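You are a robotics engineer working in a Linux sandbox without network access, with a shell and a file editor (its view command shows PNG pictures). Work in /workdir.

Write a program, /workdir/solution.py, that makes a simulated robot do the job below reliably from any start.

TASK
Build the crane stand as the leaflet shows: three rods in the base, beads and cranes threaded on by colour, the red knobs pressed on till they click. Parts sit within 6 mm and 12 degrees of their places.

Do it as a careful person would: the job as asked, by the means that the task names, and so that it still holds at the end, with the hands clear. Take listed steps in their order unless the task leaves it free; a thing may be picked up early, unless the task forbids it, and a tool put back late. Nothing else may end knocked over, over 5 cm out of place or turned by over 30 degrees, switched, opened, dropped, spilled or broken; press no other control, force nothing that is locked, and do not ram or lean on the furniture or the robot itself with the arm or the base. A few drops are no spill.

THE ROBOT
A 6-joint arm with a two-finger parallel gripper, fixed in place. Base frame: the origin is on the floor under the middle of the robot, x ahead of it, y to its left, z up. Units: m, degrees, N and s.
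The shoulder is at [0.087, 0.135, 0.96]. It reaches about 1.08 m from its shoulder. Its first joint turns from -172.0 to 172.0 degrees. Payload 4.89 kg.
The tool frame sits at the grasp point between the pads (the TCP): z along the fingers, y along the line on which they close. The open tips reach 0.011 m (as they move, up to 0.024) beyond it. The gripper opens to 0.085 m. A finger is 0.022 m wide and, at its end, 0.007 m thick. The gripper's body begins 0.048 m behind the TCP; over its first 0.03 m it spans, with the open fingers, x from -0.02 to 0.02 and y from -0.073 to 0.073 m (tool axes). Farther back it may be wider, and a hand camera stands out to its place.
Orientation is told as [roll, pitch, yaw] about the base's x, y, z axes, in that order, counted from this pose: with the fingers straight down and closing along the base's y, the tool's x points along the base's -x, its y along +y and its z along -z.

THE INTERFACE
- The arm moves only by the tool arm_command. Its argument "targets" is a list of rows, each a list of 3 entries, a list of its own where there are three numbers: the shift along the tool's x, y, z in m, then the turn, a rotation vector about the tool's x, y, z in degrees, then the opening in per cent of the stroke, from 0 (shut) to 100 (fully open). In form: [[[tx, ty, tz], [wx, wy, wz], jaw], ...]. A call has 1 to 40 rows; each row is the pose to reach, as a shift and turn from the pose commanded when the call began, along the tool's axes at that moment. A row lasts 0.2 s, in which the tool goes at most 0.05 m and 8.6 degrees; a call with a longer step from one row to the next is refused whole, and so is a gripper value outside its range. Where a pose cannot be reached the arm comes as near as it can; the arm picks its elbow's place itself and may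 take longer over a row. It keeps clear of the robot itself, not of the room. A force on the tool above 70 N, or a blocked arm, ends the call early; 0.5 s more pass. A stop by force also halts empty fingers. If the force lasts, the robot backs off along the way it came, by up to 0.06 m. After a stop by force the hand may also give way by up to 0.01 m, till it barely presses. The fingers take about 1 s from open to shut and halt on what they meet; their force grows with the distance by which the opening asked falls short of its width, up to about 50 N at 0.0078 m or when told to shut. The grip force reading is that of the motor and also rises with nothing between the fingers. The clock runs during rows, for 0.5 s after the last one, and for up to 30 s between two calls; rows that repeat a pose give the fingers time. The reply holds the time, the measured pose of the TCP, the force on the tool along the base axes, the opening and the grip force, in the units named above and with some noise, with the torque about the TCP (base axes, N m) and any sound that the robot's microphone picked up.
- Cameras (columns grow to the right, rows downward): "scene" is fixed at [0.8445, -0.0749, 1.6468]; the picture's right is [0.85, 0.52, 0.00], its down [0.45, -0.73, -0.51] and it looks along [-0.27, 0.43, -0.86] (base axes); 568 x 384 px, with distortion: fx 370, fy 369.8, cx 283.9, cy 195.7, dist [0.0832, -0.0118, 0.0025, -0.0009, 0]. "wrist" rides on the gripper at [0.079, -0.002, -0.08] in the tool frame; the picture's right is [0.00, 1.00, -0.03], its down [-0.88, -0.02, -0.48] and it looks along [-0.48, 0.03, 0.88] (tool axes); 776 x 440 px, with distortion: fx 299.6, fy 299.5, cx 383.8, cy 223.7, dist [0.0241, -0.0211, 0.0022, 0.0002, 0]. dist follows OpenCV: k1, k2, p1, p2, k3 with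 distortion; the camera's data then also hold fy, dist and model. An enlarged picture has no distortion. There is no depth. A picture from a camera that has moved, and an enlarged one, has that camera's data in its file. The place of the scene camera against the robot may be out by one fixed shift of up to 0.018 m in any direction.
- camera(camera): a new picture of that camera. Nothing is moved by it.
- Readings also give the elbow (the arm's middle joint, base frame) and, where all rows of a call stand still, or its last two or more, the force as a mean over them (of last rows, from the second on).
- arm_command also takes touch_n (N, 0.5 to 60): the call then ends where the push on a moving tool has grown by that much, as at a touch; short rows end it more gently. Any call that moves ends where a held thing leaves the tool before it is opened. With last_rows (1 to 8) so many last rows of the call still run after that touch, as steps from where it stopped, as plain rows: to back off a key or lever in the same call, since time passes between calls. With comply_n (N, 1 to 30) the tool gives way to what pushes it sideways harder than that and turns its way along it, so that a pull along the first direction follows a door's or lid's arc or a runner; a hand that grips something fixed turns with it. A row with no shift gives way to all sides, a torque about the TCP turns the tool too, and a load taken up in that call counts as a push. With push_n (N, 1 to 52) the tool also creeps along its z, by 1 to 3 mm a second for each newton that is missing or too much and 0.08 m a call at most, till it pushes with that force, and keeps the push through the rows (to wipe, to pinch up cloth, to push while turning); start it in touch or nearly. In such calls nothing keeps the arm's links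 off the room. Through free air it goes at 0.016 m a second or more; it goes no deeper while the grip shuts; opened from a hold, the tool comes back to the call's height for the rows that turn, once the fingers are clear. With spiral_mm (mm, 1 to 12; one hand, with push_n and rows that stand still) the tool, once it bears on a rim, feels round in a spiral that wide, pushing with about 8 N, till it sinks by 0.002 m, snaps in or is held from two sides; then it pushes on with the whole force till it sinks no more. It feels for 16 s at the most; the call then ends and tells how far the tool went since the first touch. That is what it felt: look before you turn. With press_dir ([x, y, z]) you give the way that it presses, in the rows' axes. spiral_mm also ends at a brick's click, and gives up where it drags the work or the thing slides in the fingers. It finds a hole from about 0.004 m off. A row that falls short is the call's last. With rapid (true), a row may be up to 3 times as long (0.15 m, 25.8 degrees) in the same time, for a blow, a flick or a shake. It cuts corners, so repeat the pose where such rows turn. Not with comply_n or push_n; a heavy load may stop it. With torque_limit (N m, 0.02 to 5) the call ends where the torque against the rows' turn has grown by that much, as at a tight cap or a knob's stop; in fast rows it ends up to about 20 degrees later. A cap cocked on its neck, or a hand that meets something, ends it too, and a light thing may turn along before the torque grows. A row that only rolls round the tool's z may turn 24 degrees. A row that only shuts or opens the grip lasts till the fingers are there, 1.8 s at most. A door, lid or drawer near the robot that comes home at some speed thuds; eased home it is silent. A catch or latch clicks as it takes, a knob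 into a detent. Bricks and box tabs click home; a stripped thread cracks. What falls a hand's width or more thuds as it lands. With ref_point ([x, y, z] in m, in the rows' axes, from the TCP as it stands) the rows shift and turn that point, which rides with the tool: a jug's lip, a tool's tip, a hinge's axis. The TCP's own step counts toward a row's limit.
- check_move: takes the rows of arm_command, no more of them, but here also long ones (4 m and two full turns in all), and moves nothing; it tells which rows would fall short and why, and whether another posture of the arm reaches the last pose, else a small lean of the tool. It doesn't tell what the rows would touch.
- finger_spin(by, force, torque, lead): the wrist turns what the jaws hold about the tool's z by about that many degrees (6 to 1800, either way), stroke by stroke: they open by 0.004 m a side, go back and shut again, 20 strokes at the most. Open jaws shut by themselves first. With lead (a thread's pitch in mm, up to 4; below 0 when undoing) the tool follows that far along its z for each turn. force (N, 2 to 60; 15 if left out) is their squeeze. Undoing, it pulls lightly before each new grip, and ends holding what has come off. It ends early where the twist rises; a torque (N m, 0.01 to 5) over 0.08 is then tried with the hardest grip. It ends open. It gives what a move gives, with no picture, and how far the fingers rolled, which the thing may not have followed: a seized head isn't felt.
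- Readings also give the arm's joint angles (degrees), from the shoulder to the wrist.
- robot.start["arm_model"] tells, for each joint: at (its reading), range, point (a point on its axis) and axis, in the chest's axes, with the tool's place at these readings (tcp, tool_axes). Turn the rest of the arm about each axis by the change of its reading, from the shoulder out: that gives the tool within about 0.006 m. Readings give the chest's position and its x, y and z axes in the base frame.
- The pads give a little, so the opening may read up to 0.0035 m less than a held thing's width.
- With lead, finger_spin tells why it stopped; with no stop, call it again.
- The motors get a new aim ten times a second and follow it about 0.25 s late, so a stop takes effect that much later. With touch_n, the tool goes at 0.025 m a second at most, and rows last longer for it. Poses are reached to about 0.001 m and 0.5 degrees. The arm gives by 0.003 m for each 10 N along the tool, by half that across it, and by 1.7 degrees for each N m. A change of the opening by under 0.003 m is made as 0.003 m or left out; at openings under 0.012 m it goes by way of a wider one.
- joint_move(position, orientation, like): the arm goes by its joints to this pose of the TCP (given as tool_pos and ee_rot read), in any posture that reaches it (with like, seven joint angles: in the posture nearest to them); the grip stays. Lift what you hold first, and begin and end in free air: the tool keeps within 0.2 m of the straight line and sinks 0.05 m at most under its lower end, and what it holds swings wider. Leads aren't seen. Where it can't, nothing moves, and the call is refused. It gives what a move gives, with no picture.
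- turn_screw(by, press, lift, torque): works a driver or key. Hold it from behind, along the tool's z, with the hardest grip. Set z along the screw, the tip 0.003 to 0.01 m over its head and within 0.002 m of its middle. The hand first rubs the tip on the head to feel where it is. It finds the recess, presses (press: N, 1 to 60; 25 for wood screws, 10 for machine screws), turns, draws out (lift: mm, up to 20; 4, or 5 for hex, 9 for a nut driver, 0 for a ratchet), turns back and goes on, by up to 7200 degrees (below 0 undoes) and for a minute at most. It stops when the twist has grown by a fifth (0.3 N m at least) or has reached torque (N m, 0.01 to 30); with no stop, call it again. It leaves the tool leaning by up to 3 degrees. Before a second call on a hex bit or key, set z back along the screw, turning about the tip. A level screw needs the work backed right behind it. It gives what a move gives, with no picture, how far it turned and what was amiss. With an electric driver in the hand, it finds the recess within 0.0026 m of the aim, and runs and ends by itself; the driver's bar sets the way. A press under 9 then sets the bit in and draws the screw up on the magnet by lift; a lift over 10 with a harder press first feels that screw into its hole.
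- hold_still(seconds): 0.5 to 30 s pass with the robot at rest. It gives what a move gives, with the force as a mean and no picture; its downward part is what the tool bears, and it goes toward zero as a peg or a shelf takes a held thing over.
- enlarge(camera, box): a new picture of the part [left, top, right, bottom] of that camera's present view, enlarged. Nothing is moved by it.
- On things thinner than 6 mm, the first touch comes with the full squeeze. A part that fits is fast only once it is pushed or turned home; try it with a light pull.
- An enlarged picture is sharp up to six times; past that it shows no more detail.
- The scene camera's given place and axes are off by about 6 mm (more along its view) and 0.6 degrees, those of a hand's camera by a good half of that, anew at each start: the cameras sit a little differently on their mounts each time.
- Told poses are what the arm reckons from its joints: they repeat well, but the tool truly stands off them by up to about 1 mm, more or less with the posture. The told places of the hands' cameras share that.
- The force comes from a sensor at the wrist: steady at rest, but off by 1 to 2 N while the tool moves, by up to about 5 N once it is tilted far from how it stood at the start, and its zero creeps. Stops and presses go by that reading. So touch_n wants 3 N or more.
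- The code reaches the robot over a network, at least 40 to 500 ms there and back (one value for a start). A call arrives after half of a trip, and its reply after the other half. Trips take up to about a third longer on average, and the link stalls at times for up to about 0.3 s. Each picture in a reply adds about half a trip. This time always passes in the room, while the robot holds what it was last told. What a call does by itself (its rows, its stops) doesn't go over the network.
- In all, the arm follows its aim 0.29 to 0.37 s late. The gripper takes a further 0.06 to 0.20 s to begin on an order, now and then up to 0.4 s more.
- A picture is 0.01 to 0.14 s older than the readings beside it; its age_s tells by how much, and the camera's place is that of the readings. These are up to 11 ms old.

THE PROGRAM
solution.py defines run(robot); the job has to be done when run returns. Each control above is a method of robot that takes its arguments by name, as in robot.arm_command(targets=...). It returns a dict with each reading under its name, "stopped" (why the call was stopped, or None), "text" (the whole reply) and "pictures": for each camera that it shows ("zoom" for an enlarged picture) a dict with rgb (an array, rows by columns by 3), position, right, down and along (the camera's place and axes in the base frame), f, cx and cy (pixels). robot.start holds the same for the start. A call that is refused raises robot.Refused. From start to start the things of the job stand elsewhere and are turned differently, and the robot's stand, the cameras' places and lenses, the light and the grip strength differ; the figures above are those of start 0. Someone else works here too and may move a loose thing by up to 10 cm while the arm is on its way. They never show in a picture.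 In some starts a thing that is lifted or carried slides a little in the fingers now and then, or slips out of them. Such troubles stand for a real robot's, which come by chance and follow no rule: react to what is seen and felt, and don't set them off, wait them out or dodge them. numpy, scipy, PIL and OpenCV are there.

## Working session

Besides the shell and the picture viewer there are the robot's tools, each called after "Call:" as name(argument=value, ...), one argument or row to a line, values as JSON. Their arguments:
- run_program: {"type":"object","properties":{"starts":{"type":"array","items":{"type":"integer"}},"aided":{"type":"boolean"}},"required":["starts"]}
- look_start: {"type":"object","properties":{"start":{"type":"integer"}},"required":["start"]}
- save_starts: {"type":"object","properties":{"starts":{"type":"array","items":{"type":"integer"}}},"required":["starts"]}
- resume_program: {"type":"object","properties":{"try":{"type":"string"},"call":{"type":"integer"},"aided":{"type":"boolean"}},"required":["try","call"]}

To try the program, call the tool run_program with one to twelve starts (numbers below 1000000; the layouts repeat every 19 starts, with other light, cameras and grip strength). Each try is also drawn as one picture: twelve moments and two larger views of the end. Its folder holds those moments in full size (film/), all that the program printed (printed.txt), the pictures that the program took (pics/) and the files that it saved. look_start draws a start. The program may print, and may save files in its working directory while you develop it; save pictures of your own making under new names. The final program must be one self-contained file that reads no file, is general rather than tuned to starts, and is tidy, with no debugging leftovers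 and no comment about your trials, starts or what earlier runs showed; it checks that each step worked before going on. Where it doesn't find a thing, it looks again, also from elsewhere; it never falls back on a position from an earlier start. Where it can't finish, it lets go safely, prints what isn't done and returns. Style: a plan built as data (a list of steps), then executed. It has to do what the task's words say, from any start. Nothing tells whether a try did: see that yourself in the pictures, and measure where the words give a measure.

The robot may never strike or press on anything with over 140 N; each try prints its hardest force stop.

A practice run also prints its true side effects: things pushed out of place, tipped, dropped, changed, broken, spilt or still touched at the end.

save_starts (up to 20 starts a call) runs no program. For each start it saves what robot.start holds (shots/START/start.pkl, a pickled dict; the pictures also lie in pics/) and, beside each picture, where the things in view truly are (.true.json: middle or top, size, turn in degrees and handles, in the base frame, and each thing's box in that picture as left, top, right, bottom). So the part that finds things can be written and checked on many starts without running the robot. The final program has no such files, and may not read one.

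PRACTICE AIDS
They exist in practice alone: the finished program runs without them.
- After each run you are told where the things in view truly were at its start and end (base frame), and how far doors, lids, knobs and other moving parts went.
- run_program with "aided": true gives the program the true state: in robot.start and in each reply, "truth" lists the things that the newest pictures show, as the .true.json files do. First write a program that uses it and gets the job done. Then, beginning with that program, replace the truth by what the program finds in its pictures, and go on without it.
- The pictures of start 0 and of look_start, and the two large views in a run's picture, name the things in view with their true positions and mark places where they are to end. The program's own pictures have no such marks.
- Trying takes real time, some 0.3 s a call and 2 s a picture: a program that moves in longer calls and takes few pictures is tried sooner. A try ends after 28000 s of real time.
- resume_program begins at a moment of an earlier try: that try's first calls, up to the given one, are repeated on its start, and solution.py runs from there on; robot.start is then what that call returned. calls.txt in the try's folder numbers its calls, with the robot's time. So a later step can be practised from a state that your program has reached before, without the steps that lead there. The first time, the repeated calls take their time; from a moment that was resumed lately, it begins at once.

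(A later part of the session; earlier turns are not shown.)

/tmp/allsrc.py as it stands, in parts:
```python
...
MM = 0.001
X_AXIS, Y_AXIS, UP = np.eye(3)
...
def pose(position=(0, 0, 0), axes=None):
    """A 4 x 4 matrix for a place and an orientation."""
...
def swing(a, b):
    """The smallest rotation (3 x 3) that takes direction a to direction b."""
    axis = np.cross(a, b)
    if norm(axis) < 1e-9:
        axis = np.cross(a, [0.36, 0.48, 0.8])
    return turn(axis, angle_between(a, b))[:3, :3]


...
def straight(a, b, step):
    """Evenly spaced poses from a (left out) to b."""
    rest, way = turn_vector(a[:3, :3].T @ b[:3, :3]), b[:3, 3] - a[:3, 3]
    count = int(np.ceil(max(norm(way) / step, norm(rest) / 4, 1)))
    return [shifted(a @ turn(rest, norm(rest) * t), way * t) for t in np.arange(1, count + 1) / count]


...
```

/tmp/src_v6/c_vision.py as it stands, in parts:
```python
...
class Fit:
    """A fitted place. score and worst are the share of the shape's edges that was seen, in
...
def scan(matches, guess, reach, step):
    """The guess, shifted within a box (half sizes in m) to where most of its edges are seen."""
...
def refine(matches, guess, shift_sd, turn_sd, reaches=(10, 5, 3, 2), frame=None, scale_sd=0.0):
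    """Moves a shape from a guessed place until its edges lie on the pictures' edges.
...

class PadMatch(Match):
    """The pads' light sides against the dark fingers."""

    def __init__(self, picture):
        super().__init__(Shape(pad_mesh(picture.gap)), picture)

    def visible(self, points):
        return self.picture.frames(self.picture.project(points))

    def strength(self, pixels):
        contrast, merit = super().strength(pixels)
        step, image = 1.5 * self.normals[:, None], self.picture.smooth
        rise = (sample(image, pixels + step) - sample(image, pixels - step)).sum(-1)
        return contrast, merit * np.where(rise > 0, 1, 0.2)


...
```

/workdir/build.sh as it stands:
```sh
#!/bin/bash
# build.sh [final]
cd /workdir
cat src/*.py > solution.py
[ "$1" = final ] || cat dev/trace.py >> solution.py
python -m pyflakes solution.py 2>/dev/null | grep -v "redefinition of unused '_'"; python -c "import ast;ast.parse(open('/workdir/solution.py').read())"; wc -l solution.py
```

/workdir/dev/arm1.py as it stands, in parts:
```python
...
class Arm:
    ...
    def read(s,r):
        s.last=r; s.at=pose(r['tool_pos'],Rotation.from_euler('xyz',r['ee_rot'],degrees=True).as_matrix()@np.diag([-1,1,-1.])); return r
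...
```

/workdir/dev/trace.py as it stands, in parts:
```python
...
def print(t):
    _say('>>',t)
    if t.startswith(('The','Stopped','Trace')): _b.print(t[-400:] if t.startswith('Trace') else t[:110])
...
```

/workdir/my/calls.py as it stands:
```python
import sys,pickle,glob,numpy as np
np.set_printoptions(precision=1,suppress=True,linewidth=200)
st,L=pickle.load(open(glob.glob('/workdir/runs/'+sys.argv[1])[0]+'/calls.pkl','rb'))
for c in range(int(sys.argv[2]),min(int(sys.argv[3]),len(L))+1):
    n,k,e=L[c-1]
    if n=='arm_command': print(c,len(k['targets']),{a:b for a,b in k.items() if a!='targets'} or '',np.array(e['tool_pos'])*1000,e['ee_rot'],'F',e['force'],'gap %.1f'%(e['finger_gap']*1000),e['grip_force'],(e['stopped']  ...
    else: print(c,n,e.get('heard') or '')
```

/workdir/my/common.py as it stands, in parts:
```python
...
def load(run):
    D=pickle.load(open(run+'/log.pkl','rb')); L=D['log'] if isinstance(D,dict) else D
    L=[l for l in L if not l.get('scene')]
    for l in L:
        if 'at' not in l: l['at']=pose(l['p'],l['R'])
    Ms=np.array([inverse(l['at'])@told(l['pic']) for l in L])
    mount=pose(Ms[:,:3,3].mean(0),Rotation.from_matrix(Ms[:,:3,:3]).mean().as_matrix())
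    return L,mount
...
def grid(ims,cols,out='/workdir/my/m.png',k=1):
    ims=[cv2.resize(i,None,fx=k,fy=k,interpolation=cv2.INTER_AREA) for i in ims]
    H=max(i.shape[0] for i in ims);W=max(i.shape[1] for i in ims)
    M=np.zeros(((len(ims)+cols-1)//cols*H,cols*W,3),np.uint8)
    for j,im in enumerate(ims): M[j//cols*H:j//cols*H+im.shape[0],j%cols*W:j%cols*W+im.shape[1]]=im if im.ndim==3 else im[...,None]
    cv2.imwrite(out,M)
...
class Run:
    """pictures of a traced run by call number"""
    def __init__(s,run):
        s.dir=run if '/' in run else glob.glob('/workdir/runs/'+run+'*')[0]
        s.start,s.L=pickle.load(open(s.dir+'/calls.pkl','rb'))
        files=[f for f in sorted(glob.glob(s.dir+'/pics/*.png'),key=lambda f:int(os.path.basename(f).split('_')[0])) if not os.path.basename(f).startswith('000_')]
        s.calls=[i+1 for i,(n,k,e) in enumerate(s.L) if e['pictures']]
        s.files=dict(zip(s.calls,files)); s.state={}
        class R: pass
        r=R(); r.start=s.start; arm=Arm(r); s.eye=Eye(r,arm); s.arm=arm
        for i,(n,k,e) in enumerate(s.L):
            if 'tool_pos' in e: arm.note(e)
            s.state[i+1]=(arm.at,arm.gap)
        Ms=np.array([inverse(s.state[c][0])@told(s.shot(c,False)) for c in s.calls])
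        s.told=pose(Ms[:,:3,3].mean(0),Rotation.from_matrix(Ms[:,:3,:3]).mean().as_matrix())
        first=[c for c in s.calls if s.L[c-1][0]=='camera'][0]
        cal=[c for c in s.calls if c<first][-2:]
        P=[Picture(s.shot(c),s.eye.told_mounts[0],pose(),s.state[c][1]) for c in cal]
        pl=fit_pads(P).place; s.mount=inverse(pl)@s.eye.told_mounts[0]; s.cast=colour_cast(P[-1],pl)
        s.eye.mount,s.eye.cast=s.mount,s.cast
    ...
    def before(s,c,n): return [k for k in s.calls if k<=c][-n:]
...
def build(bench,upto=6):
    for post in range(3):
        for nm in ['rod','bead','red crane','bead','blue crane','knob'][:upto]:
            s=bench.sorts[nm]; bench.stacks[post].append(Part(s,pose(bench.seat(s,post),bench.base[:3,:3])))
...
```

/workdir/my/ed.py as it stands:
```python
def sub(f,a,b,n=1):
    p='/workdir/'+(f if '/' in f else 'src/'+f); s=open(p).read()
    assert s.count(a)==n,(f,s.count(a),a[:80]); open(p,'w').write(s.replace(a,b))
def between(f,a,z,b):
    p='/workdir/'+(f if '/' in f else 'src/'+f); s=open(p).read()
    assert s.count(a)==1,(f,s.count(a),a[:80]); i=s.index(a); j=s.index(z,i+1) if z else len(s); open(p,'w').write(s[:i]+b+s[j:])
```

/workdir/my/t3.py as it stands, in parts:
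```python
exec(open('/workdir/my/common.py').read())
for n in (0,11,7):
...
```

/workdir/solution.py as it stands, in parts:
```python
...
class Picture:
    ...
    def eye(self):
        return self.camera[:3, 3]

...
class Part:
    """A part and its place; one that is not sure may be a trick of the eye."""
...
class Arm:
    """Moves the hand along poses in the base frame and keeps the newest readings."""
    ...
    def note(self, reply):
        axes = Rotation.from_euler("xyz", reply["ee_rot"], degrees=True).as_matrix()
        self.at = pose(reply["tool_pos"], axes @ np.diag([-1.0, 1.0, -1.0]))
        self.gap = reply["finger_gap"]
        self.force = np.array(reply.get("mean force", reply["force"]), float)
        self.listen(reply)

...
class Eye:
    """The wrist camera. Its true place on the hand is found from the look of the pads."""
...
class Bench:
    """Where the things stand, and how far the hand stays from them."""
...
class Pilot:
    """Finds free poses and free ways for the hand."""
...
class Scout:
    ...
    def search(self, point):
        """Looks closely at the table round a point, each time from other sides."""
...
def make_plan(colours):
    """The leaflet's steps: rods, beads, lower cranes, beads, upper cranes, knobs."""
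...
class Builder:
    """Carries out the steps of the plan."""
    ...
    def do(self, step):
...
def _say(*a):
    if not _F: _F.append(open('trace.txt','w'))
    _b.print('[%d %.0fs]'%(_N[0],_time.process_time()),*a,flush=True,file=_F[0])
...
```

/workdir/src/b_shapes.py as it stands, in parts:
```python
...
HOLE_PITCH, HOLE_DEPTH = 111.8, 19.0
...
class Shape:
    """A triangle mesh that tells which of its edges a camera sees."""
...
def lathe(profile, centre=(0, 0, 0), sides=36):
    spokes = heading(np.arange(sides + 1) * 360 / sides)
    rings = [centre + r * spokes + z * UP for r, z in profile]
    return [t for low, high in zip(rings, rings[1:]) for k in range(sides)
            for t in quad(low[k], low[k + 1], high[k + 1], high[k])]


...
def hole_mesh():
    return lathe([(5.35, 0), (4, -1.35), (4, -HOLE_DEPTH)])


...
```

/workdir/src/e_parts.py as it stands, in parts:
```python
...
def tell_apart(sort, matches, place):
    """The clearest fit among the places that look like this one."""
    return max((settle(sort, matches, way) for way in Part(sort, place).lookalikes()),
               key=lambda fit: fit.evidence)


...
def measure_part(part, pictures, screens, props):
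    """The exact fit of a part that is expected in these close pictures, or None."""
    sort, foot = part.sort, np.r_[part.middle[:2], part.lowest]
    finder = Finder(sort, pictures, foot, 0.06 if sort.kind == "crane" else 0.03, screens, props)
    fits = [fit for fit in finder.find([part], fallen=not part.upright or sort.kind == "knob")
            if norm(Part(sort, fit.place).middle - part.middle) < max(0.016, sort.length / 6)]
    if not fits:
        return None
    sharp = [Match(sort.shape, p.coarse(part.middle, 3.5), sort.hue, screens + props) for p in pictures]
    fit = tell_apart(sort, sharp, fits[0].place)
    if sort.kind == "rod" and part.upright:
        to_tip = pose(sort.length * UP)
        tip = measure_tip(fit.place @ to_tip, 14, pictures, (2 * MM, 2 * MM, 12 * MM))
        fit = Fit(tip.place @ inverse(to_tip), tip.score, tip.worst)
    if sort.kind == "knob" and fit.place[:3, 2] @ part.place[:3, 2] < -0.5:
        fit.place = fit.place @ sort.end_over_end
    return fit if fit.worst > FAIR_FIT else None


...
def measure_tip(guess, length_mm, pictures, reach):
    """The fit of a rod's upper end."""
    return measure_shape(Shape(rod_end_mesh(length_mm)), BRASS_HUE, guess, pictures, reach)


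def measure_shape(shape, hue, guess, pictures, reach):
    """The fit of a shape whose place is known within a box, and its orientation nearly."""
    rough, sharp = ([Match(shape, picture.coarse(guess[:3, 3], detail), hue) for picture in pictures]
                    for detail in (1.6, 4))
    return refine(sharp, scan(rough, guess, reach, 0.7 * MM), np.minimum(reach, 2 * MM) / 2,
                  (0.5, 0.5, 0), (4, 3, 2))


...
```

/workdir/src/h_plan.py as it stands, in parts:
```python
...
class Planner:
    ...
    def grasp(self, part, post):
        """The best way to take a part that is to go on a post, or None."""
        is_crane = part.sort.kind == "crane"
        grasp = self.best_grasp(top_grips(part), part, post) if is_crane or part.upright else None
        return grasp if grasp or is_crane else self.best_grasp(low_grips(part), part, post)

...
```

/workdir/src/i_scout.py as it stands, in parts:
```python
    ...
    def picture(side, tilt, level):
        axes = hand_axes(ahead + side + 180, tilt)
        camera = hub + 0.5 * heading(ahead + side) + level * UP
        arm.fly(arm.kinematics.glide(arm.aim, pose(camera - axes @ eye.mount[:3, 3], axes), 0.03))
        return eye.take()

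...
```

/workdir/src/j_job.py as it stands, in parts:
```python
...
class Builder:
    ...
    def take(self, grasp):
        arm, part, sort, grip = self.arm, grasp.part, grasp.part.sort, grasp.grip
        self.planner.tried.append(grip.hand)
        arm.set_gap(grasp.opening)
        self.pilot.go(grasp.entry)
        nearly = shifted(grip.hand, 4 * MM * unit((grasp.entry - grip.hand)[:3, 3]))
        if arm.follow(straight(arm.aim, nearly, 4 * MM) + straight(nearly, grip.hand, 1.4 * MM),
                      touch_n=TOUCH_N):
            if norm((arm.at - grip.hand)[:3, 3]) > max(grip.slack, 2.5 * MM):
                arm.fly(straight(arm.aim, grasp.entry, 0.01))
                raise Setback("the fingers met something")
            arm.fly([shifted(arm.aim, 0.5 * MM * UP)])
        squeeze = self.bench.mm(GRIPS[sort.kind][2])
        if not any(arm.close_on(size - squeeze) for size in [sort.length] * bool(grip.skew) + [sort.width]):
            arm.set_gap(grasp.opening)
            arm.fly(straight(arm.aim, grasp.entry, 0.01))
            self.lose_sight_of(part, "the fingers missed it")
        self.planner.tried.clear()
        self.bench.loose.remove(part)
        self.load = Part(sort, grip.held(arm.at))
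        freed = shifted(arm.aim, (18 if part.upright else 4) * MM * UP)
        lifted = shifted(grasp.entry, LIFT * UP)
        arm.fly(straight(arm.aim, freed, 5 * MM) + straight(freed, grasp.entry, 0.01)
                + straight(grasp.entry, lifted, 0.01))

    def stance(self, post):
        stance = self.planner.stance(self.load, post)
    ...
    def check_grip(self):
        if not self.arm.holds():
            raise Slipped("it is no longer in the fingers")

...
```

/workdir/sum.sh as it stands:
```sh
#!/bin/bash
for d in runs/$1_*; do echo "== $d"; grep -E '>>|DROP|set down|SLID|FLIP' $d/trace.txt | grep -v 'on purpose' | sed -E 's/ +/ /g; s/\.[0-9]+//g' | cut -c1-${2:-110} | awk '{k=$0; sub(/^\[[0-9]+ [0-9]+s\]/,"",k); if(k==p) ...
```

Call:
run_program(
  starts=[5,6,7,8],
  aided=true,
)

```text
start 5: the program ran to its end; ended at 228 s after 117 calls; force stops 0; side effects: none; picture: runs/024_start5/film.png
truly, at the start (base frame, m): slate crane base middle [0.54, 0.425, 0.745], turned -74.0 degrees; brass rod middle [0.769, 0.387, 0.811], turned -21.0 degrees; white paper bead middle [0.786, 0.315, 0.752], turned 82.0 degrees; small red crane middle [0.336, 0.779, 0.763], turned 45.0 degrees; white paper bead middle [0.718, 0.373, 0.752], turned -53.0 degrees; small green crane middle [0.134, 0.653, 0.763], turned 48.0 degrees; brass rod middle [0.818, 0.36, 0.811], turned 59.0 degrees; white paper bead middle [0.744, 0.222, 0.752], turned -66.0 degrees; small yellow crane middle [0.349, 0.625, 0.763], turned 45.0 degrees; white paper bead middle [0.792, 0.144, 0.752], turned -161.0 degrees; small orange crane middle [0.278, 0.554, 0.763], turned 45.0 degrees; brass rod middle [0.86, 0.357, 0.811], turned -95.0 degrees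; white paper bead middle [0.695, 0.266, 0.752], turned -84.0 degrees; small purple crane middle [0.42, 0.696, 0.763], turned 45.0 degrees; white paper bead middle [0.89, 0.295, 0.752], turned -140.0 degrees; small blue crane middle [0.265, 0.708, 0.763], turned 45.0 degrees
truly, at the end (base frame, m): slate crane base middle [0.54, 0.425, 0.745], turned -74.0 degrees; brass rod middle [0.769, 0.387, 0.811], turned -21.0 degrees; white paper bead middle [0.786, 0.315, 0.752], turned 82.0 degrees; small red crane middle [0.336, 0.779, 0.763], turned 45.0 degrees; white paper bead middle [0.718, 0.373, 0.752], turned -53.0 degrees; small green crane middle [0.134, 0.653, 0.763], turned 48.0 degrees; brass rod middle [0.611, 0.517, 0.749], turned 99.0 degrees; white paper bead middle [0.744, 0.222, 0.752], turned -66.0 degrees; small yellow crane middle [0.349, 0.625, 0.763], turned 45.0 degrees; white paper bead middle [0.792, 0.144, 0.752], turned -161.0 degrees; small orange crane middle [0.278, 0.554, 0.763], turned 45.0 degrees; brass rod middle [0.509, 0.536, 0.811], turned -65.0 degrees; white paper bead middle [0.695, 0.266, 0.752], turned -84.0 degrees; small purple crane middle [0.42, 0.696, 0.763], turned 45.0 degrees; white paper bead middle [0.89, 0.295, 0.752], turned -140.0 degrees; small blue crane middle [0.265, 0.708, 0.763], turned 45.0 degrees
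Stopped: the middle hole is not to be seen. Not done: put the rod (middle); put the rod (right); put the bead

start 6: the program ran to its end; ended at 456 s after 181 calls; force stops 0; side effects: none; picture: runs/024_start6/film.png
truly, at the start (base frame, m): slate crane base middle [0.616, 0.486, 0.761], turned -23.0 degrees; brass rod middle [0.886, 0.489, 0.828], turned -7.0 degrees; white paper bead middle [0.856, 0.193, 0.768], turned -177.0 degrees; small red crane middle [0.527, 0.858, 0.771], turned 117.0 degrees; white paper bead middle [0.808, 0.409, 0.768], turned 87.0 degrees; small blue crane middle [0.329, 0.759, 0.779], turned 49.0 degrees; brass rod middle [0.925, 0.417, 0.828], turned 109.0 degrees; white paper bead middle [0.845, 0.315, 0.768], turned 27.0 degrees; small yellow crane middle [0.42, 0.681, 0.779], turned 49.0 degrees; white paper bead middle [0.865, 0.384, 0.768], turned 67.0 degrees; small orange crane middle [0.354, 0.604, 0.779], turned 49.0 degrees; brass rod middle [0.949, 0.413, 0.828], turned 84.0 degrees; white paper bead middle [0.939, 0.263, 0.768], turned 22.0 degrees; small purple crane middle [0.486, 0.758, 0.779], turned 49.0 degrees; white paper bead middle [0.813, 0.214, 0.768], turned -113.0 degrees; small green crane middle [0.205, 0.707, 0.779], turned -63.0 degrees
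truly, at the end (base frame, m): slate crane base middle [0.616, 0.486, 0.761], turned -23.0 degrees; brass rod middle [0.508, 0.533, 0.828], turned 7.0 degrees; white paper bead middle [0.856, 0.193, 0.768], turned -177.0 degrees; small red crane middle [0.527, 0.858, 0.771], turned 117.0 degrees; white paper bead middle [0.808, 0.409, 0.768], turned 87.0 degrees; small blue crane middle [0.329, 0.759, 0.779], turned 49.0 degrees; brass rod middle [0.705, 0.738, 0.82], turned 171.0 degrees; white paper bead middle [0.845, 0.315, 0.768], turned 27.0 degrees; small yellow crane middle [0.42, 0.681, 0.779], turned 49.0 degrees; white paper bead middle [0.865, 0.384, 0.768], turned 67.0 degrees; small orange crane middle [0.354, 0.604, 0.779], turned 49.0 degrees; brass rod middle [0.616, 0.487, 0.828], turned 100.0 degrees; white paper bead middle [0.939, 0.263, 0.768], turned 22.0 degrees; small purple crane middle [0.486, 0.758, 0.779], turned 49.0 degrees; white paper bead middle [0.813, 0.214, 0.768], turned -113.0 degrees; small green crane middle [0.205, 0.707, 0.779], turned -63.0 degrees
Stopped: no rod is to be seen. Not done: put the rod (right); put the bead (left); put the bead (middle); put

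start 7: the program ran to its end; ended at 1323 s after 599 calls; force stops 0; side effects: none; picture: runs/024_start7/film.png
truly, at the start (base frame, m): slate crane base middle [0.521, 0.347, 0.748], turned -135.0 degrees; brass rod middle [0.839, 0.204, 0.814], turned 60.0 degrees; white paper bead middle [0.672, 0.143, 0.747], turned 89.0 degrees; small red crane middle [0.455, 0.74, 0.758], turned -179.0 degrees; white paper bead middle [0.746, -0.037, 0.755], turned 53.0 degrees; small blue crane middle [0.325, 0.581, 0.766], turned 45.0 degrees; brass rod middle [0.852, 0.174, 0.814], turned -116.0 degrees; white paper bead middle [0.757, 0.038, 0.755], turned 176.0 degrees; small yellow crane middle [0.406, 0.498, 0.766], turned 45.0 degrees; white paper bead middle [0.812, 0.127, 0.755], turned -26.0 degrees; small orange crane middle [0.336, 0.429, 0.766], turned 45.0 degrees; brass rod middle [0.904, 0.172, 0.814], turned -45.0 degrees; white paper bead middle [0.89, 0.06, 0.755], turned 9.0 degrees; small purple crane middle [0.477, 0.568, 0.766], turned 45.0 degrees; white paper bead middle [0.887, 0.097, 0.755], turned 21.0 degrees; small green crane middle [0.255, 0.512, 0.766], turned 45.0 degrees
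truly, at the end (base frame, m): slate crane base middle [0.521, 0.347, 0.748], turned -135.0 degrees; white paper bead middle [0.522, 0.347, 0.774], turned 119.0 degrees; small red crane middle [0.441, 0.267, 0.811], turned 47.0 degrees; small blue crane middle [0.44, 0.268, 0.867], turned 45.0 degrees; white paper bead middle [0.603, 0.427, 0.774], turned -130.0 degrees; small yellow crane middle [0.522, 0.347, 0.811], turned 44.0 degrees; white paper bead middle [0.441, 0.267, 0.83], turned -32.0 degrees; small orange crane middle [0.522, 0.348, 0.867], turned 45.0 degrees; white paper bead middle [0.603, 0.427, 0.83], turned 121.0 degrees; small purple crane middle [0.602, 0.427, 0.811], turned 45.0 degrees; white paper bead middle [0.522, 0.348, 0.83], turned 24.0 degrees; small green crane middle [0.603, 0.428, 0.867], turned 46.0 degrees; red end knob middle [0.44, 0.267, 0.886], turned 47.0 degrees; red end knob middle [0.602, 0.427, 0.886], turned -147.0 degrees; red end knob middle [0.522, 0.347, 0.886], turned 118.0 degrees; crane board middle [0.366, 0.539, 0.743], turned -45.0 degrees
The crane stand is built.

start 8: the program ran to its end; ended at 1358 s after 615 calls; force stops 0; side effects: none; picture: runs/024_start8/film.png
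truly, at the start (base frame, m): slate crane base middle [0.583, 0.466, 0.757], turned -39.0 degrees; brass rod middle [0.823, 0.335, 0.821], turned -83.0 degrees; white paper bead middle [0.746, 0.243, 0.764], turned -69.0 degrees; small red crane middle [0.391, 0.788, 0.774], turned 49.0 degrees; white paper bead middle [0.714, 0.209, 0.764], turned -103.0 degrees; small green crane middle [0.181, 0.67, 0.767], turned 120.0 degrees; brass rod middle [0.852, 0.302, 0.821], turned -34.0 degrees; white paper bead middle [0.82, 0.165, 0.764], turned -75.0 degrees; small yellow crane middle [0.414, 0.642, 0.774], turned 49.0 degrees; white paper bead middle [0.785, 0.299, 0.764], turned -171.0 degrees; small blue crane middle [0.329, 0.715, 0.774], turned 49.0 degrees; brass rod middle [0.905, 0.292, 0.821], turned -27.0 degrees; white paper bead middle [0.871, 0.158, 0.764], turned 27.0 degrees; small orange crane middle [0.352, 0.569, 0.774], turned 49.0 degrees; white paper bead middle [0.851, 0.228, 0.764], turned 48.0 degrees; small purple crane middle [0.477, 0.715, 0.774], turned 49.0 degrees
truly, at the end (base frame, m): slate crane base middle [0.583, 0.466, 0.757], turned -39.0 degrees; white paper bead middle [0.583, 0.467, 0.837], turned -96.0 degrees; small red crane middle [0.497, 0.536, 0.818], turned -39.0 degrees; white paper bead middle [0.496, 0.537, 0.782], turned -74.0 degrees; small green crane middle [0.497, 0.536, 0.872], turned -40.0 degrees; white paper bead middle [0.669, 0.396, 0.782], turned -94.0 degrees; small yellow crane middle [0.583, 0.467, 0.818], turned -39.0 degrees; white paper bead middle [0.497, 0.537, 0.837], turned 149.0 degrees; small blue crane middle [0.583, 0.467, 0.872], turned -38.0 degrees; white paper bead middle [0.583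, 0.466, 0.782], turned 69.0 degrees; small orange crane middle [0.669, 0.397, 0.818], turned -40.0 degrees; white paper bead middle [0.669, 0.397, 0.837], turned 135.0 degrees; small purple crane middle [0.669, 0.396, 0.872], turned -39.0 degrees; red end knob middle [0.669, 0.397, 0.891], turned -138.0 degrees; red end knob middle [0.496, 0.536, 0.891], turned 6.0 degrees; red end knob middle [0.583, 0.467, 0.891], turned -111.0 degrees
The crane stand is built.
```

```bash
cd /workdir && ./sum.sh 024
```

```text
== runs/024_start5
[112 44s] >> Stopped: the middle hole is not to be seen. Not done: put the rod (middle); put the rod (right); 
[116 44s] set down rod [671 541 801] lean 8 height -0
== runs/024_start6
[58 42s] DROP rod [-14 264 -11]
[58 42s] >> put the rod (middle): there is no free way for the hand
[89 65s] >> put the rod (middle): it is not seen in its place
[180 163s] >> Stopped: no rod is to be seen. Not done: put the rod (right); put the bead (left); put the bead 
== runs/024_start7
[78 34s] DROP rod [236 -64 -10]
[243 68s] DROP bead [-41 29 57 ]
[302 98s] >> put the bead (middle): it slipped out of the fingers
[433 129s] DROP knob [56 -3 68 ]
[455 155s] >> shove knob [58 -3 12] lean 54 by [-1 44 0. ]
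[470 165s] >> put the knob (left): it had to be pushed into the open
[486 170s] bore True FLIP
[532 179s] >> put the knob (middle): the fingers missed it
[599 188s] >> The crane stand is built.
== runs/024_start8
[58 34s] DROP rod [ 21 181 -9]
[82 47s] set down rod [540 271. 745] lean 91 height -0
[82 47s] >> put the rod (middle): it had to be set down for a better grip
[144 64s] >> put the bead (left): it slipped out of the fingers
[216 110s] >> put the bead (right): it is no longer in the fingers
[314 136s] DROP bead [73 20 55 ]
[532 191s] DROP knob [-60 -22. 97 ]
[554 214s] >> shove knob [-60 -20 9] lean 55 by [ 33 -22 0. ]
[567 215s] >> put the knob (right): it had to be pushed into the open
[615 229s] >> The crane stand is built.
```

```bash
cd /workdir && sed -n '1,200p' runs/024_start5/trace.txt | cut -c1-150 | sed -E 's/ +/ /g' | tail -32; echo; sed -n '/STEP put the rod (middle/,/^.8[89]/p' runs/024_start6/trace.txt | cut -c1-150 | sed -E 's/ +/ /g' | head -22;  sed -n '/STEP put the bead (right/,/no longer/p' runs/024_start8/trace.txt | cut -c1-150 | sed -E 's/ +/ /g' | head -9
```

```text
[21 4s] colours ['red', 'yellow', 'purple', 'green', 'orange', 'blue']
[21 27s] register [0.54 0.42 0.73] rod0 bea6 kno3 red1 ora1 yel1 gre1 blu1 pur1
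[27 35s] register [0.77 0.27 0.73] rod3 bea6 kno3 red1 ora1 yel1 gre1 blu1 pur1
[27 35s] register [0.77 0.27 0.73] rod3 bea6 kno3 red1 ora1 yel1 gre1 blu1 pur1
[27 35s] STEP put the rod (left)
[32 36s] shape score 0.77/0.65 at [860.28 358.52 882.19] lean 0.1 yaw 0.0 moved [ 0.03 -0.01 5.64]
[32 36s] measure rod score 0.77/0.65 at [859.91 358.58 735.92] lean 0.1 yaw 0.0 moved [1.2 1.31 5.64]
[32 36s] take cost 0 tilt 0 skew 0 open 13.8 in [ 0. 0. 46.] q [15. 63. 33. 96. 90. 0.]
[36 36s] taken gap 3.90 width 3.76
[40 37s] shape score 0.72/0.71 at [507.62 537.21 756.78] lean 0.1 yaw -0.0 moved [-2.6 1.55 6.21]
[41 37s] load kept rod 0.57 [0.43 0.25 0.19] [ 0.12 -0.2 0. ]
[43 37s] lower True (0, 0) drop 0.0 vs seat [ 0.21 0.05 -0.62] F [-1. -0.6 3.5] q [ 39. 35. 84. 119. 90. -5.]
[47 38s] shape score 0.91/0.91 at [507.53 536.13 883.19] lean 0.2 yaw -74.5 moved [-0.09 -1.07 0. ]
[47 38s] STEP put the rod (middle)
[52 38s] shape score 0.76/0.66 at [817.72 360.98 882.54] lean 0.1 yaw 0.0 moved [0.15 0.15 6. ]
[52 38s] measure rod score 0.76/0.66 at [817.54 361.02 736.28] lean 0.1 yaw 0.0 moved [0.97 1.38 6. ]
[52 38s] take cost 0 tilt 0 skew 0 open 13.8 in [ 0. 0. 46.] q [ 16. 55. 48. 103. 90. 1.]
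[56 38s] taken gap 3.50 width 3.76
[60 39s] shape score 0.54/0.30 at [539.59 425.44 755.5 ] lean 0.1 yaw -0.0 moved [ 0.71 0.77 -1.28]
[66 39s] base score 0.90/0.73 at [538.42 424.71 759.4 ] lean 0.0 yaw 105.5 1.0281362289634521
[70 40s] shape score 0.55/0.33 at [538.54 426.1 756.45] lean 0.3 yaw -0.0 moved [ 0.12 1.4 -0.32]
[76 40s] base score 0.90/0.73 at [538.3 424.42 760.24] lean 0.0 yaw 105.5 1.0262063690980168
[82 41s] shape score 0.51/0.16 at [538.69 425.71 757.32] lean 0.3 yaw -0.0 moved [0.39 1.29 0.54]
[88 41s] base score 0.90/0.73 at [538.66 424.51 759.51] lean 0.0 yaw 105.5 1.0282207028456427
[94 42s] shape score 0.59/0.26 at [538.28 425.41 757.65] lean 0.2 yaw -0.0 moved [-0.37 0.89 0.88]
[100 42s] base score 0.90/0.73 at [538.8 424.62 759.42] lean 0.0 yaw 105.5 1.02815623566595
[106 43s] shape score 0.53/0.16 at [539.18 425.48 757.55] lean 0.2 yaw -0.0 moved [0.37 0.86 0.77]
[112 44s] base score 0.90/0.73 at [538.77 424.5 759.42] lean 0.0 yaw 105.5 1.0276757186232406
[112 44s] >> Stopped: the middle hole is not to be seen. Not done: put the rod (middle); put the rod (right); put the bead (left); put the bead (middl
[114 44s] ! stopped in row 19: the force on the tool changed by as much as was ask None [-0.1 -0.4 0.6] [662.7 538.2 865.6]
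[116 44s] set down rod [671.3 541.27 801.36] lean 8 height -0.4
[117 44s] END real 253 s 228.5

[47 40s] STEP put the rod (middle)
[52 41s] shape score 0.85/0.85 at [924.34 416.07 901.4 ] lean 0.2 yaw -0.0 moved [-0.15 -0.06 5.55]
[52 41s] measure rod score 0.85/0.85 at [924.8 415.97 755.14] lean 0.2 yaw -0.0 moved [ 0.21 -0.95 5.55]
[52 41s] take cost 19 tilt -20 skew 0 open 13.8 in [ 0. 0. 49.] q [ 19. 66. 31. 116. 97. 18.]
[56 41s] taken gap 3.90 width 3.76
[58 42s] DROP rod [-14.54 264.97 -11.19]
[58 42s] >> put the rod (middle): there is no free way for the hand
[62 42s] shape score 0.00/0.00 at [616.51 487.46 900.97] lean 0.0 yaw -22.8 moved [0. 0. 0.]
[66 42s] shape score 0.03/0.02 at [619.28 484.67 900.97] lean 0.0 yaw -22.8 moved [ 2.78 -2.8 0. ]
[70 42s] shape score 0.12/0.08 at [620.2 488.56 900.97] lean 0.0 yaw -22.8 moved [3.69 1.1 0. ]
[77 48s] register [0.62 0.49 0.75] rod1 bea6 kno3 red1 ora1 yel1 gre1 blu1 pur1
[77 50s] register [0.62 0.49 0.75] rod1 bea6 kno3 red1 ora1 yel1 gre1 blu1 pur1
[83 54s] register [0.53 0.41 0.75] rod1 bea6 kno3 red1 ora1 yel1 gre1 blu1 pur1
[83 56s] register [0.53 0.41 0.75] rod1 bea6 kno3 red1 ora1 yel1 gre1 blu1 pur1
[89 61s] register [0.71 0.57 0.75] rod1 bea6 kno3 red1 ora1 yel1 gre1 blu1 pur1
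[184 69s] STEP put the bead (right)
[189 71s] measure bead score 0.88/0.87 at [820.09 164.22 750.47] lean 0.0 yaw 0.0 moved [ 0.18 0.41 -1.05]
[189 71s] take cost 0 tilt -0 skew 0 open 24.8 in [ 0. 0. 34.] q [ 2. 51. 70. 122. 90. 2.]
[193 71s] taken gap 12.30 width 14.80
[204 78s] register [0.68 0.44 0.75] bea3 kno3 red1 ora1 yel1 gre1 blu1 pur1
[204 85s] register [0.68 0.44 0.75] bea3 kno3 red1 ora1 yel1 gre1 blu1 pur1
[210 89s] register [0.7 0.57 0.75] bea3 kno3 red1 ora1 yel1 gre1 blu1 pur1
[210 95s] register [0.7 0.57 0.75] bea4*? kno3 red1 ora1 yel1 gre1 blu1 pur1
[216 102s] register [0.83 0.39 0.75] bea4*? kno3 red1 ora1 yel1 gre1 blu1 pur1
```

```bash
cd /workdir/my && python calls.py 024_start8 190 195 | cut -c1-200; python calls.py 024_start6 57 60 | cut -c1-200; python -c "
from common import *
d='/workdir/runs/024_start5/'
R=Run('024_start5')
out=[]
for c in (60,82):
    im=cv2.imread(d+'ov_%03d_shape.jpg'%c); n=im.shape[1]//776
    for k,p in zip(range(n),R(*R.before(c,n))): out+= [np.vstack([im[70:370,k*776+238:k*776+538],p.rgb[70:370,238:538,::-1]])]
grid(out,5)"
```

```text
190 3  [820.  164.8 812.4] [0.1, 0.0, 0.1] F [0.1, -1.2, -0.2] gap 25.5 0.0  
191 11 {'touch_n': 5.0} [820.4 164.5 777.9] [0.1, 0.0, 0.1] F [0.2, -0.2, 0.3] gap 25.5 0.0  
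192 2  [820.3 163.8 778.1] [-0.1, 0.0, 0.0] F [0.5, -2.9, -0.4] gap 14.1 7.5  
193 9  [820.1 163.9 832.3] [0.0, -0.1, 0.1] F [0.5, -0.8, -0.7] gap 12.3 0.1  
194 15  [699.3 368.4 941.5] [-0.2, 0.0, 14.9] F [0.2, -0.5, 0.3] gap 12.3 0.0  
195 enlarge 
57 21  [704.  734.5 900.7] [0.0, -20.2, 64.6] F [-0.1, -0.2, -0.1] gap 3.9 38.3  
58 2  [703.9 734.5 900.8] [0.0, -20.2, 64.6] F [-0.1, -0.4, 0.1] gap 9.9 0.0  
59 13  [613.5 526.  937.7] [0.0, -19.9, 30.0] F [0.1, 0.2, 0.0] gap 9.9 0.1  
60 enlarge 
```

View /workdir/my/m.png

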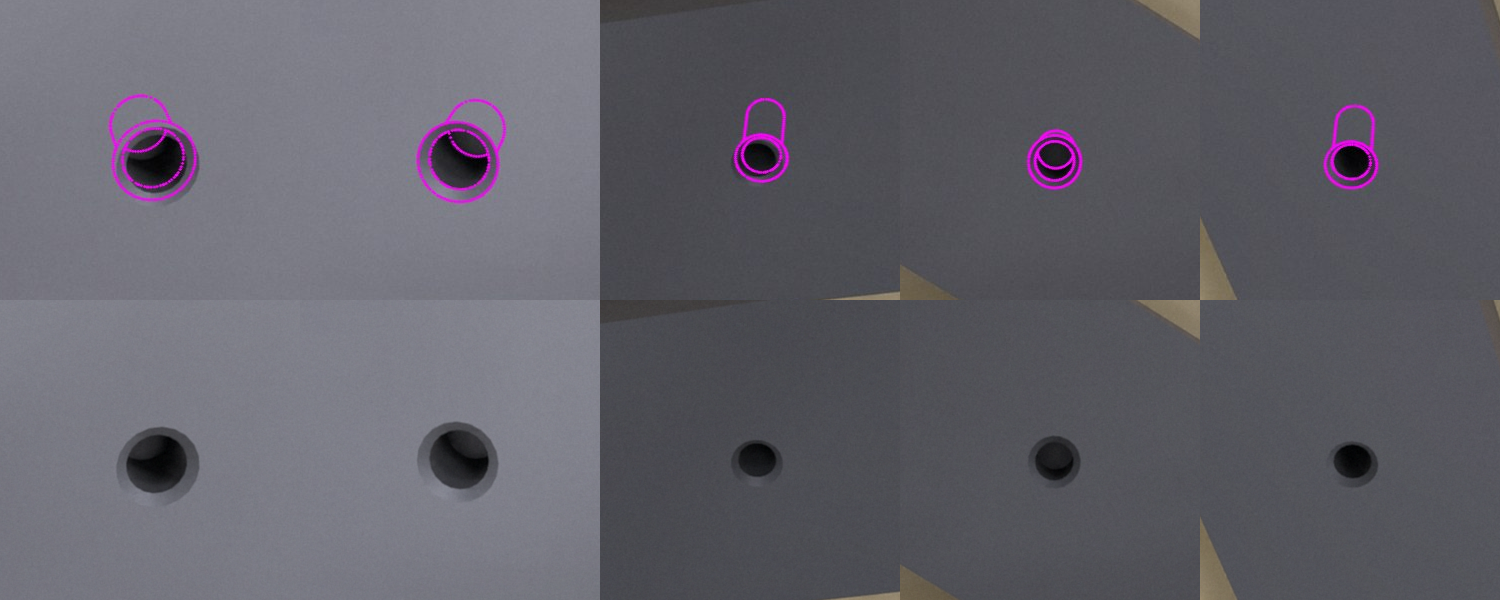

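```bash
cd /workdir/my; grep -h pads ../runs/024*/trace.txt ../runs/023*/trace.txt | cut -c1-150; export OMP_NUM_THREADS=1 && cat > e.py <<'E'
from ed import *
sub('b_shapes.py','lathe([(5.35, 0), (4, -1.35), (4, -HOLE_DEPTH)])','lathe([(5.35, 0), (4, -1.35)])')
sub('c_vision.py','''class PadMatch(Match):''','''def reconcile(matches, fit):
    """A fit that splits the difference where the pictures disagree by a hair."""
    fits = [refine([match], fit.place, 0.3 * MM, 0, (5, 3, 2)) for match in matches]
    fits = [single for single in fits if single.score] or [fit]
    scores = [single.score for single in fits]
    return Fit(np.mean([single.place for single in fits], 0), np.mean(scores), min(scores))


class PadMatch(Match):''')
sub('e_parts.py','''    return refine(sharp, scan(rough, guess, reach, 0.7 * MM), np.minimum(reach, 2 * MM) / 2,
                  (0.5, 0.5, 0), (4, 3, 2))''','''    return reconcile(sharp, refine(sharp, scan(rough, guess, reach, 0.7 * MM),
                                   np.minimum(reach, 2 * MM) / 2, (0.5, 0.5, 0), (4, 3, 2)))''')
sub('e_parts.py','    fit = tell_apart(sort, sharp, fits[0].place)','    fit = reconcile(sharp, tell_apart(sort, sharp, fits[0].place))')
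sub('j_job.py','''                + straight(grasp.entry, lifted, 0.01))
''','''                + straight(grasp.entry, lifted, 0.01))
        self.check_grip()
''')
E
python e.py; cat > t_shape.py <<'E'
from common import *
import re
from multiprocessing import Pool
def one(d):
    T=open(d+'/trace.txt').read(); R=Run(d); out=[]
    scale=float(re.findall(r'base score.* ([\d.]+)\n',T)[0]); L=T.split('\n'); step=''
    for i,l in enumerate(L):
        if 'STEP' in l: step=l
        m=re.match(r'\[(\d+) \d+s\]\s+shape score (\S+)/(\S+) at \[(.*?)\].*moved \[(.*?)\]',l)
        if not m or not('load' in L[i+1] or 'base' in L[i+1]) or '(right' in step: continue
        at,mv=(np.array(m[k].split(),float)/1000 for k in(4,5)); c=int(m[1]); n=cv2.imread(d+'/ov_%03d_shape.jpg'%c).shape[1]//776; P=R(*R.before(c,n))
        k='hole' if 'rod' in step else 'knob' if 'knob' in step else 'tip'
        if k=='hole': f=measure_shape(Shape(hole_mesh(),scale),None,pose(at-mv),P,8*MM)
        elif k=='knob': f=measure_tip(pose(at-mv),9,P,np.full(3,1.5*MM))
        else: f=measure_tip(pose(at-mv),30,P,np.array([6,6,1.5])*MM)
        out.append((k,os.path.basename(d),c,float(m[3]),f.worst,*(f.place[:3,3]-at)*1000))
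    return out
if __name__=='__main__':
  with Pool(2) as P: O=sum(P.map(one,sorted(glob.glob('/workdir/runs/02[234]_*'))),[])
  for k in('hole','tip','knob'):
    A=np.array([o[3:] for o in O if o[0]==k]); print(k,len(A)); print(np.percentile(abs(A),[0,10,50,90,100],axis=0).T)
  for o in O:
    if o[4]<.5 or max(map(abs,o[5:]))>.8: print(o[:3],np.array(o[3:]))
E
time python t_shape.py
```

```text
[5 1s] pads score 0.73/0.59 at [-1.44  1.59 -2.43] lean 0.0 yaw -0.3 [ 0.01  0.03 -0.28]
[5 1s] pads score 0.73/0.55 at [ 0.39  3.35 -7.77] lean 0.1 yaw 0.0 [0.07 0.03 0.01]
[5 1s] pads score 0.64/0.43 at [ 4.98  2.58 -8.21] lean 0.1 yaw 0.3 [0.12 0.02 0.27]
[5 1s] pads score 0.78/0.70 at [-0.73 -0.96 -2.91] lean 0.2 yaw -0.2 [ 0.21  0.11 -0.23]
[5 1s] pads score 0.90/0.87 at [ 5.93  0.84 -2.94] lean 0.1 yaw 0.3 [-0.15 -0.    0.28]
[5 1s] pads score 0.70/0.51 at [ 0.17  0.7  -3.68] lean 0.1 yaw -0.2 [ 0.04 -0.06 -0.16]
[5 1s] pads score 0.82/0.71 at [-0.85  2.31  0.02] lean 0.2 yaw -0.0 [ 0.15 -0.   -0.02]
[5 1s] pads score 0.90/0.88 at [-3.08  1.98  7.4 ] lean 0.1 yaw 0.1 [-0.    0.13  0.05]
[5 1s] pads score 0.89/0.82 at [-0.89 -1.2   4.41] lean 0.1 yaw 0.3 [-0.15  0.01  0.34]
[5 1s] pads score 0.84/0.82 at [-3.94 -0.17  3.84] lean 0.2 yaw -0.0 [ 0.14  0.07 -0.02]
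hole 33
[[0.16 0.3  0.65 0.74 0.83]
 [0.29 0.83 0.89 0.94 0.98]
 [0.   0.01 0.08 0.19 0.69]
 [0.   0.01 0.04 0.14 0.92]
 [0.   0.04 0.17 0.49 3.19]]
tip 86
[[0.48 0.7  0.84 0.89 0.9 ]
 [0.54 0.69 0.84 0.89 0.91]
 [0.   0.01 0.04 0.17 0.63]
 [0.   0.   0.03 0.13 0.6 ]
 [0.   0.01 0.06 0.18 1.77]]
knob 20
[[0.17 0.36 0.69 0.82 0.85]
 [0.34 0.55 0.71 0.82 0.89]
 [0.   0.01 0.04 0.15 0.33]
 [0.   0.01 0.04 0.19 0.34]
 [0.   0.01 0.05 0.33 3.19]]
('knob', '022_start1007', 486) [ 0.17  0.55  0.09  0.34 -3.19]
('knob', '022_start13', 494) [ 0.32  0.34  0.02 -0.04  0.02]
('hole', '022_start14', 57) [ 0.3   0.84 -0.12 -0.92  3.19]
('tip', '023_start0', 218) [ 0.85  0.58 -0.63  0.6   1.77]
('knob', '023_start0', 514) [ 0.44  0.47  0.2   0.05 -0.33]
('hole', '024_start5', 60) [ 0.3   0.93 -0.12  0.14  1.86]
('hole', '024_start5', 82) [ 0.16  0.29 -0.1   0.14 -0.04]
('hole', '024_start5', 106) [ 0.16  0.34 -0.69 -0.9   2.58]
real	0m14.282s
user	0m22.346s
sys	0m1.685s
```

```bash
cd /workdir/my && export OMP_NUM_THREADS=1 && cat > e.py <<'E'
from ed import *
sub('c_vision.py','''    fits = [refine([match], fit.place, 0.3 * MM, 0, (5, 3, 2)) for match in matches]
''','''    at = fit.place[:3, 3]
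    fits = [refine([match], fit.place, (MM, MM, 0), 0, (6, 4, 3, 2), pose(at, swing(UP, at - match.picture.eye)))
            for match in matches]
''')
E
python e.py; python t_shape.py; cat t_meas.py | head -30; time python t_meas.py 023 | tail -12
```

```text
hole 33
[[0.16 0.3  0.65 0.74 0.83]
 [0.32 0.82 0.89 0.94 0.98]
 [0.   0.02 0.07 0.25 0.72]
 [0.   0.01 0.04 0.24 0.92]
 [0.   0.04 0.18 0.52 3.17]]
tip 86
[[0.48 0.7  0.84 0.89 0.9 ]
 [0.53 0.68 0.84 0.89 0.92]
 [0.   0.01 0.04 0.22 0.65]
 [0.   0.01 0.03 0.14 0.51]
 [0.   0.01 0.05 0.19 1.75]]
knob 20
[[0.17 0.36 0.69 0.82 0.85]
 [0.35 0.58 0.71 0.82 0.89]
 [0.01 0.01 0.06 0.21 0.36]
 [0.   0.01 0.04 0.21 0.36]
 [0.   0.01 0.06 0.33 3.19]]
('knob', '022_start1007', 486) [ 0.17  0.6   0.08  0.36 -3.19]
('knob', '022_start13', 494) [ 0.32  0.35  0.04  0.02 -0.  ]
('hole', '022_start14', 57) [ 0.3   0.84 -0.12 -0.92  3.17]
('tip', '023_start0', 218) [ 0.85  0.6  -0.65  0.51  1.75]
('knob', '023_start0', 514) [ 0.44  0.47  0.2   0.04 -0.34]
('tip', '023_start3', 387) [ 0.88  0.88  0.04 -0.3  -0.82]
('hole', '024_start5', 60) [ 0.3   0.93 -0.13  0.14  1.93]
('hole', '024_start5', 106) [ 0.16  0.32 -0.72 -0.85  2.61]
"""measure_part on all recorded close-ups, starting from the truth with an error"""
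from common import *
import re
from multiprocessing import Pool
def one(d):
    R=Run(d); n=int(d.split('start')[1]); B=bench_of(R); T=truth_of(n); out=[]; rng=np.random.default_rng(n); done=[]
    for m in re.finditer(r'\[(\d+) \d+s\]   measure ([a-z ]+?) (None|score.*? at \[(.*?)\] lean (\S+) yaw (\S+))',open(d+'/trace.txt').read()):
        c=int(m[1]); s=B.sorts[m[2]]; P=R(*R.before(c,2))
        if m[3]=='None':
            aim=meet_rays(np.array([p.eye for p in P]),np.array([p.rays(p.size/2) for p in P]))
            t=min([t for t in T if s.name in t['name']],key=lambda t:norm(t['centre']-aim))
            if norm(t['centre']-aim)>.03: continue
            place=pose([*t['centre'][:2],t['foot_top_z'][0]])@turn(UP,t['yaw'])
        else: place=pose(np.array(m[4].split(),float)*MM)@turn(UP,float(m[6]))
        guess=shifted(place,rng.uniform(-1,1,3)*(4*MM,4*MM,6*MM*(s.kind!='rod')))@turn(UP,rng.uniform(-4,4))
        t0=time.process_time(); f=measure_part(Part(s,guess),P,B.screens(),B.props())
        e=f and (focus(Part(s,f.place))-focus(Part(s,place)))*1000
        if f is None or m[3]=='None' or abs(e).max()>.7 or f.worst<.55: out.append(f'{n} c{c} {s.name} was {m[3][:15]} now '+('None' if f is None else '%.2f/%.2f %s'%(f.score,f.worst,e))+' %.1fs'%(time.process_time()-t0))
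        done.append(c)
    return '\n'.join(out+[f'{n}: {len(done)} done'])
cv2.setNumThreads(1)
with Pool(2) as p:
    for o in p.imap(one,sorted(glob.glob('/workdir/runs/'+(sys.argv[1] if len(sys.argv)>1 else '014')+'*'))): print(o,flush=True)
0 c71 rod was score 0.72/0.65 now None 0.0s
0 c93 rod was score 0.86/0.86 now 0.86/0.85 [-0.48 -0.93 -0.13] 0.2s
0 c339 bead was score 0.55/0.46 now None 0.5s
0 c358 bead was score 0.81/0.66 now None 0.3s
0: 23 done
1 c51 rod was score 0.82/0.70 now None 0.1s
1 c172 bead was score 0.62/0.53 now None 0.4s
1 c188 bead was score 0.73/0.67 now None 0.3s
1: 20 done
1007 c32 rod was score 0.82/0.79 now 0.82/0.79 [-0.75 -0.95  0.06] 0.2s
1007 c69 rod was score 0.83/0.82 now 0.84/0.83 [-0.8  -0.36  0.08] 0.2s
1007: 3 donemultiprocessing.pool.RemoteTraceback: 
"""
Traceback (most recent call last):
  File "/workdir/my/t_meas.py", line 11, in one
    t=min([t for t in T if s.name in t['name']],key=lambda t:norm(t['centre']-aim))
ValueError: min() iterable argument is empty
"""

The above exception was the direct cause of the following exception:

Traceback (most recent call last):
  File "/workdir/my/t_meas.py", line 23, in <module>
    for o in p.imap(one,sorted(glob.glob('/workdir/runs/'+(sys.argv[1] if len(sys.argv)>1 else '014')+'*'))): print(o,flush=True)
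             ~~~~~~^^^^^^^^^^^^^^^^^^^^^^^^^^^^^^^^^^^^^^^^^^^^^^^^^^^^^^^^^^^^^^^^^^^^^^^^^^^^^^^^^^^^^^^^^
ValueError: min() iterable argument is empty

real	0m27.803s
user	0m53.213s
sys	0m1.056s
```

```bash
cd /workdir && cat > my/mkresume.py <<'E'
"""mkresume.py RUN CALL NSTEPS: solution.py goes on from a traced state"""
from common import *
import base64,re,zlib
run,call,n=sys.argv[1],int(sys.argv[2]),int(sys.argv[3]); d='/workdir/runs/'+run
S=pickle.load(open(d+'/states.pkl','rb')); R=Run(d); st=dict(R.start); st.pop('truth',None)
st['pictures']={'wrist':dict(st['pictures']['wrist'],rgb=np.zeros_like(st['pictures']['wrist']['rgb']))}
cols=eval(re.search(r'colours (.*)',open(d+'/trace.txt').read())[1]); k=max(k for k in S if k<=call); print('state of',k)
blob=base64.b64encode(zlib.compress(pickle.dumps((st,S[k],cols,R.cast)))).decode()
os.system('/workdir/build.sh')
open('/workdir/solution.py','a').write(f'''
def _run(robot):
    import base64,zlib
    robot.start,(base,scale,leaflet,loose,stacks,clear,extent,mount,aim,gap),cols,cast=_pickle.loads(zlib.decompress(base64.b64decode("{blob}")))
    arm=Arm(robot); eye=Eye(robot,arm); eye.mount,eye.cast=mount,cast; arm.note(robot.hold_still(seconds=.5)); arm.aim=arm.at; arm.opening=min(arm.gap,.085); B=Bench(base,scale,leaflet)
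    _pickle.dump((mount,cast),open('cal.pkl','wb')); _say('colours',cols); _say('base score',scale)
    f=lambda ps:[Part(B.sorts[n],p,s) for n,p,s in ps]
    B.loose,B.stacks,B.clearings,B.extent=f(loose),[f(x) for x in stacks],clear,extent
    b=Builder(Pilot(arm,eye,B)); plan=make_plan(cols); i=[i for i,s in enumerate(plan) if s.action=='put'][len(B.built)]
    for s in plan[i:i+{n}]: b.do(s)
    print('The steps are done')
''')
E
cd my; python - <<'E'
from ed import *
sub('my/common.py',"        first=[c for c in s.calls","        if os.path.exists(s.dir+'/cal.pkl'):\n            s.eye.mount,s.eye.cast=s.mount,s.cast=pickle.load(open(s.dir+'/cal.pkl','rb')); return\n        first=[c for c in s.calls")
E
python mkresume.py 023_start1007 91 1; sed -n '89,93p' ../runs/023_start1007/calls.txt | cut -c1-80
```

```text
2487 solution.py
state of 91
89 208.1 s enlarge
90 211.1 s arm_command
91 211.3 s enlarge
92 219.0 s arm_command
93 219.2 s enlarge
```

Call:
resume_program(
  try="023_start1007",
  call=91,
  aided=true,
)

```text
start 1007: the program ran to its end; ended at 1185 s after 326 calls; force stops 0; side effects: none; picture: runs/025_start1007/film.png
truly, at the start (base frame, m): slate crane base middle [0.603, 0.394, 0.754], turned -49.0 degrees; brass rod middle [0.834, 0.298, 0.822], turned -14.0 degrees; white paper bead middle [0.732, 0.181, 0.761], turned -123.0 degrees; small red crane middle [0.49, 0.753, 0.764], turned -126.0 degrees; white paper bead middle [0.725, 0.106, 0.761], turned 120.0 degrees; small purple crane middle [0.431, 0.646, 0.772], turned 47.0 degrees; brass rod middle [0.88, 0.265, 0.822], turned 66.0 degrees; white paper bead middle [0.799, 0.14, 0.761], turned -20.0 degrees; small yellow crane middle [0.362, 0.571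, 0.772], turned 47.0 degrees; white paper bead middle [0.785, 0.221, 0.761], turned 8.0 degrees; small orange crane middle [0.292, 0.496, 0.772], turned 47.0 degrees; brass rod middle [0.93, 0.249, 0.822], turned 76.0 degrees; white paper bead middle [0.815, 0.105, 0.761], turned -147.0 degrees; small blue crane middle [0.274, 0.652, 0.772], turned 47.0 degrees; white paper bead middle [0.898, 0.152, 0.761], turned -79.0 degrees; small green crane middle [0.204, 0.577, 0.772], turned 47.0 degrees
truly, at the end (base frame, m): slate crane base middle [0.603, 0.394, 0.754], turned -49.0 degrees; brass rod middle [0.525, 0.483, 0.822], turned 1.0 degrees; white paper bead middle [0.732, 0.181, 0.761], turned -123.0 degrees; white paper bead middle [0.725, 0.106, 0.761], turned 120.0 degrees; small purple crane middle [0.431, 0.646, 0.772], turned 47.0 degrees; brass rod middle [0.734, 0.579, 0.743], turned -129.0 degrees; white paper bead middle [0.799, 0.14, 0.761], turned -20.0 degrees; small yellow crane middle [0.362, 0.571, 0.772], turned 47.0 degrees; white paper bead middle [0.785, 0.221, 0.761], turned 8.0 degrees; small orange crane middle [0.292, 0.496, 0.772], turned 47.0 degrees; brass rod middle [0.603, 0.394, 0.822], turned 91.0 degrees; white paper bead middle [0.815, 0.105, 0.761], turned -147.0 degrees; small blue crane middle [0.274, 0.652, 0.772], turned 47.0 degrees; white paper bead middle [0.898, 0.152, 0.761], turned -79.0 degrees; red end knob middle [0.68, 0.138, 0.758], turned -146.0 degrees; red end knob middle [0.775, 0.28, 0.758], turned 174.0 degrees
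 ~~~~^^^^^^^^^^^^^^^
  File "solution.py", line 2497, in _run
    for s in plan[i:i+1]: b.do(s)
                          ~~~~^^^
  File "solution.py", line 2391, in new
    g=after(*a,**k); next(g); r=old(*a,**k)
                                ~~~^^^^^^^^
  File "solution.py", line 2092, in do
    raise CannotFinish(f"gave up on: {step}")
<run_path>.CannotFinish: gave up on: put the rod (right)
```

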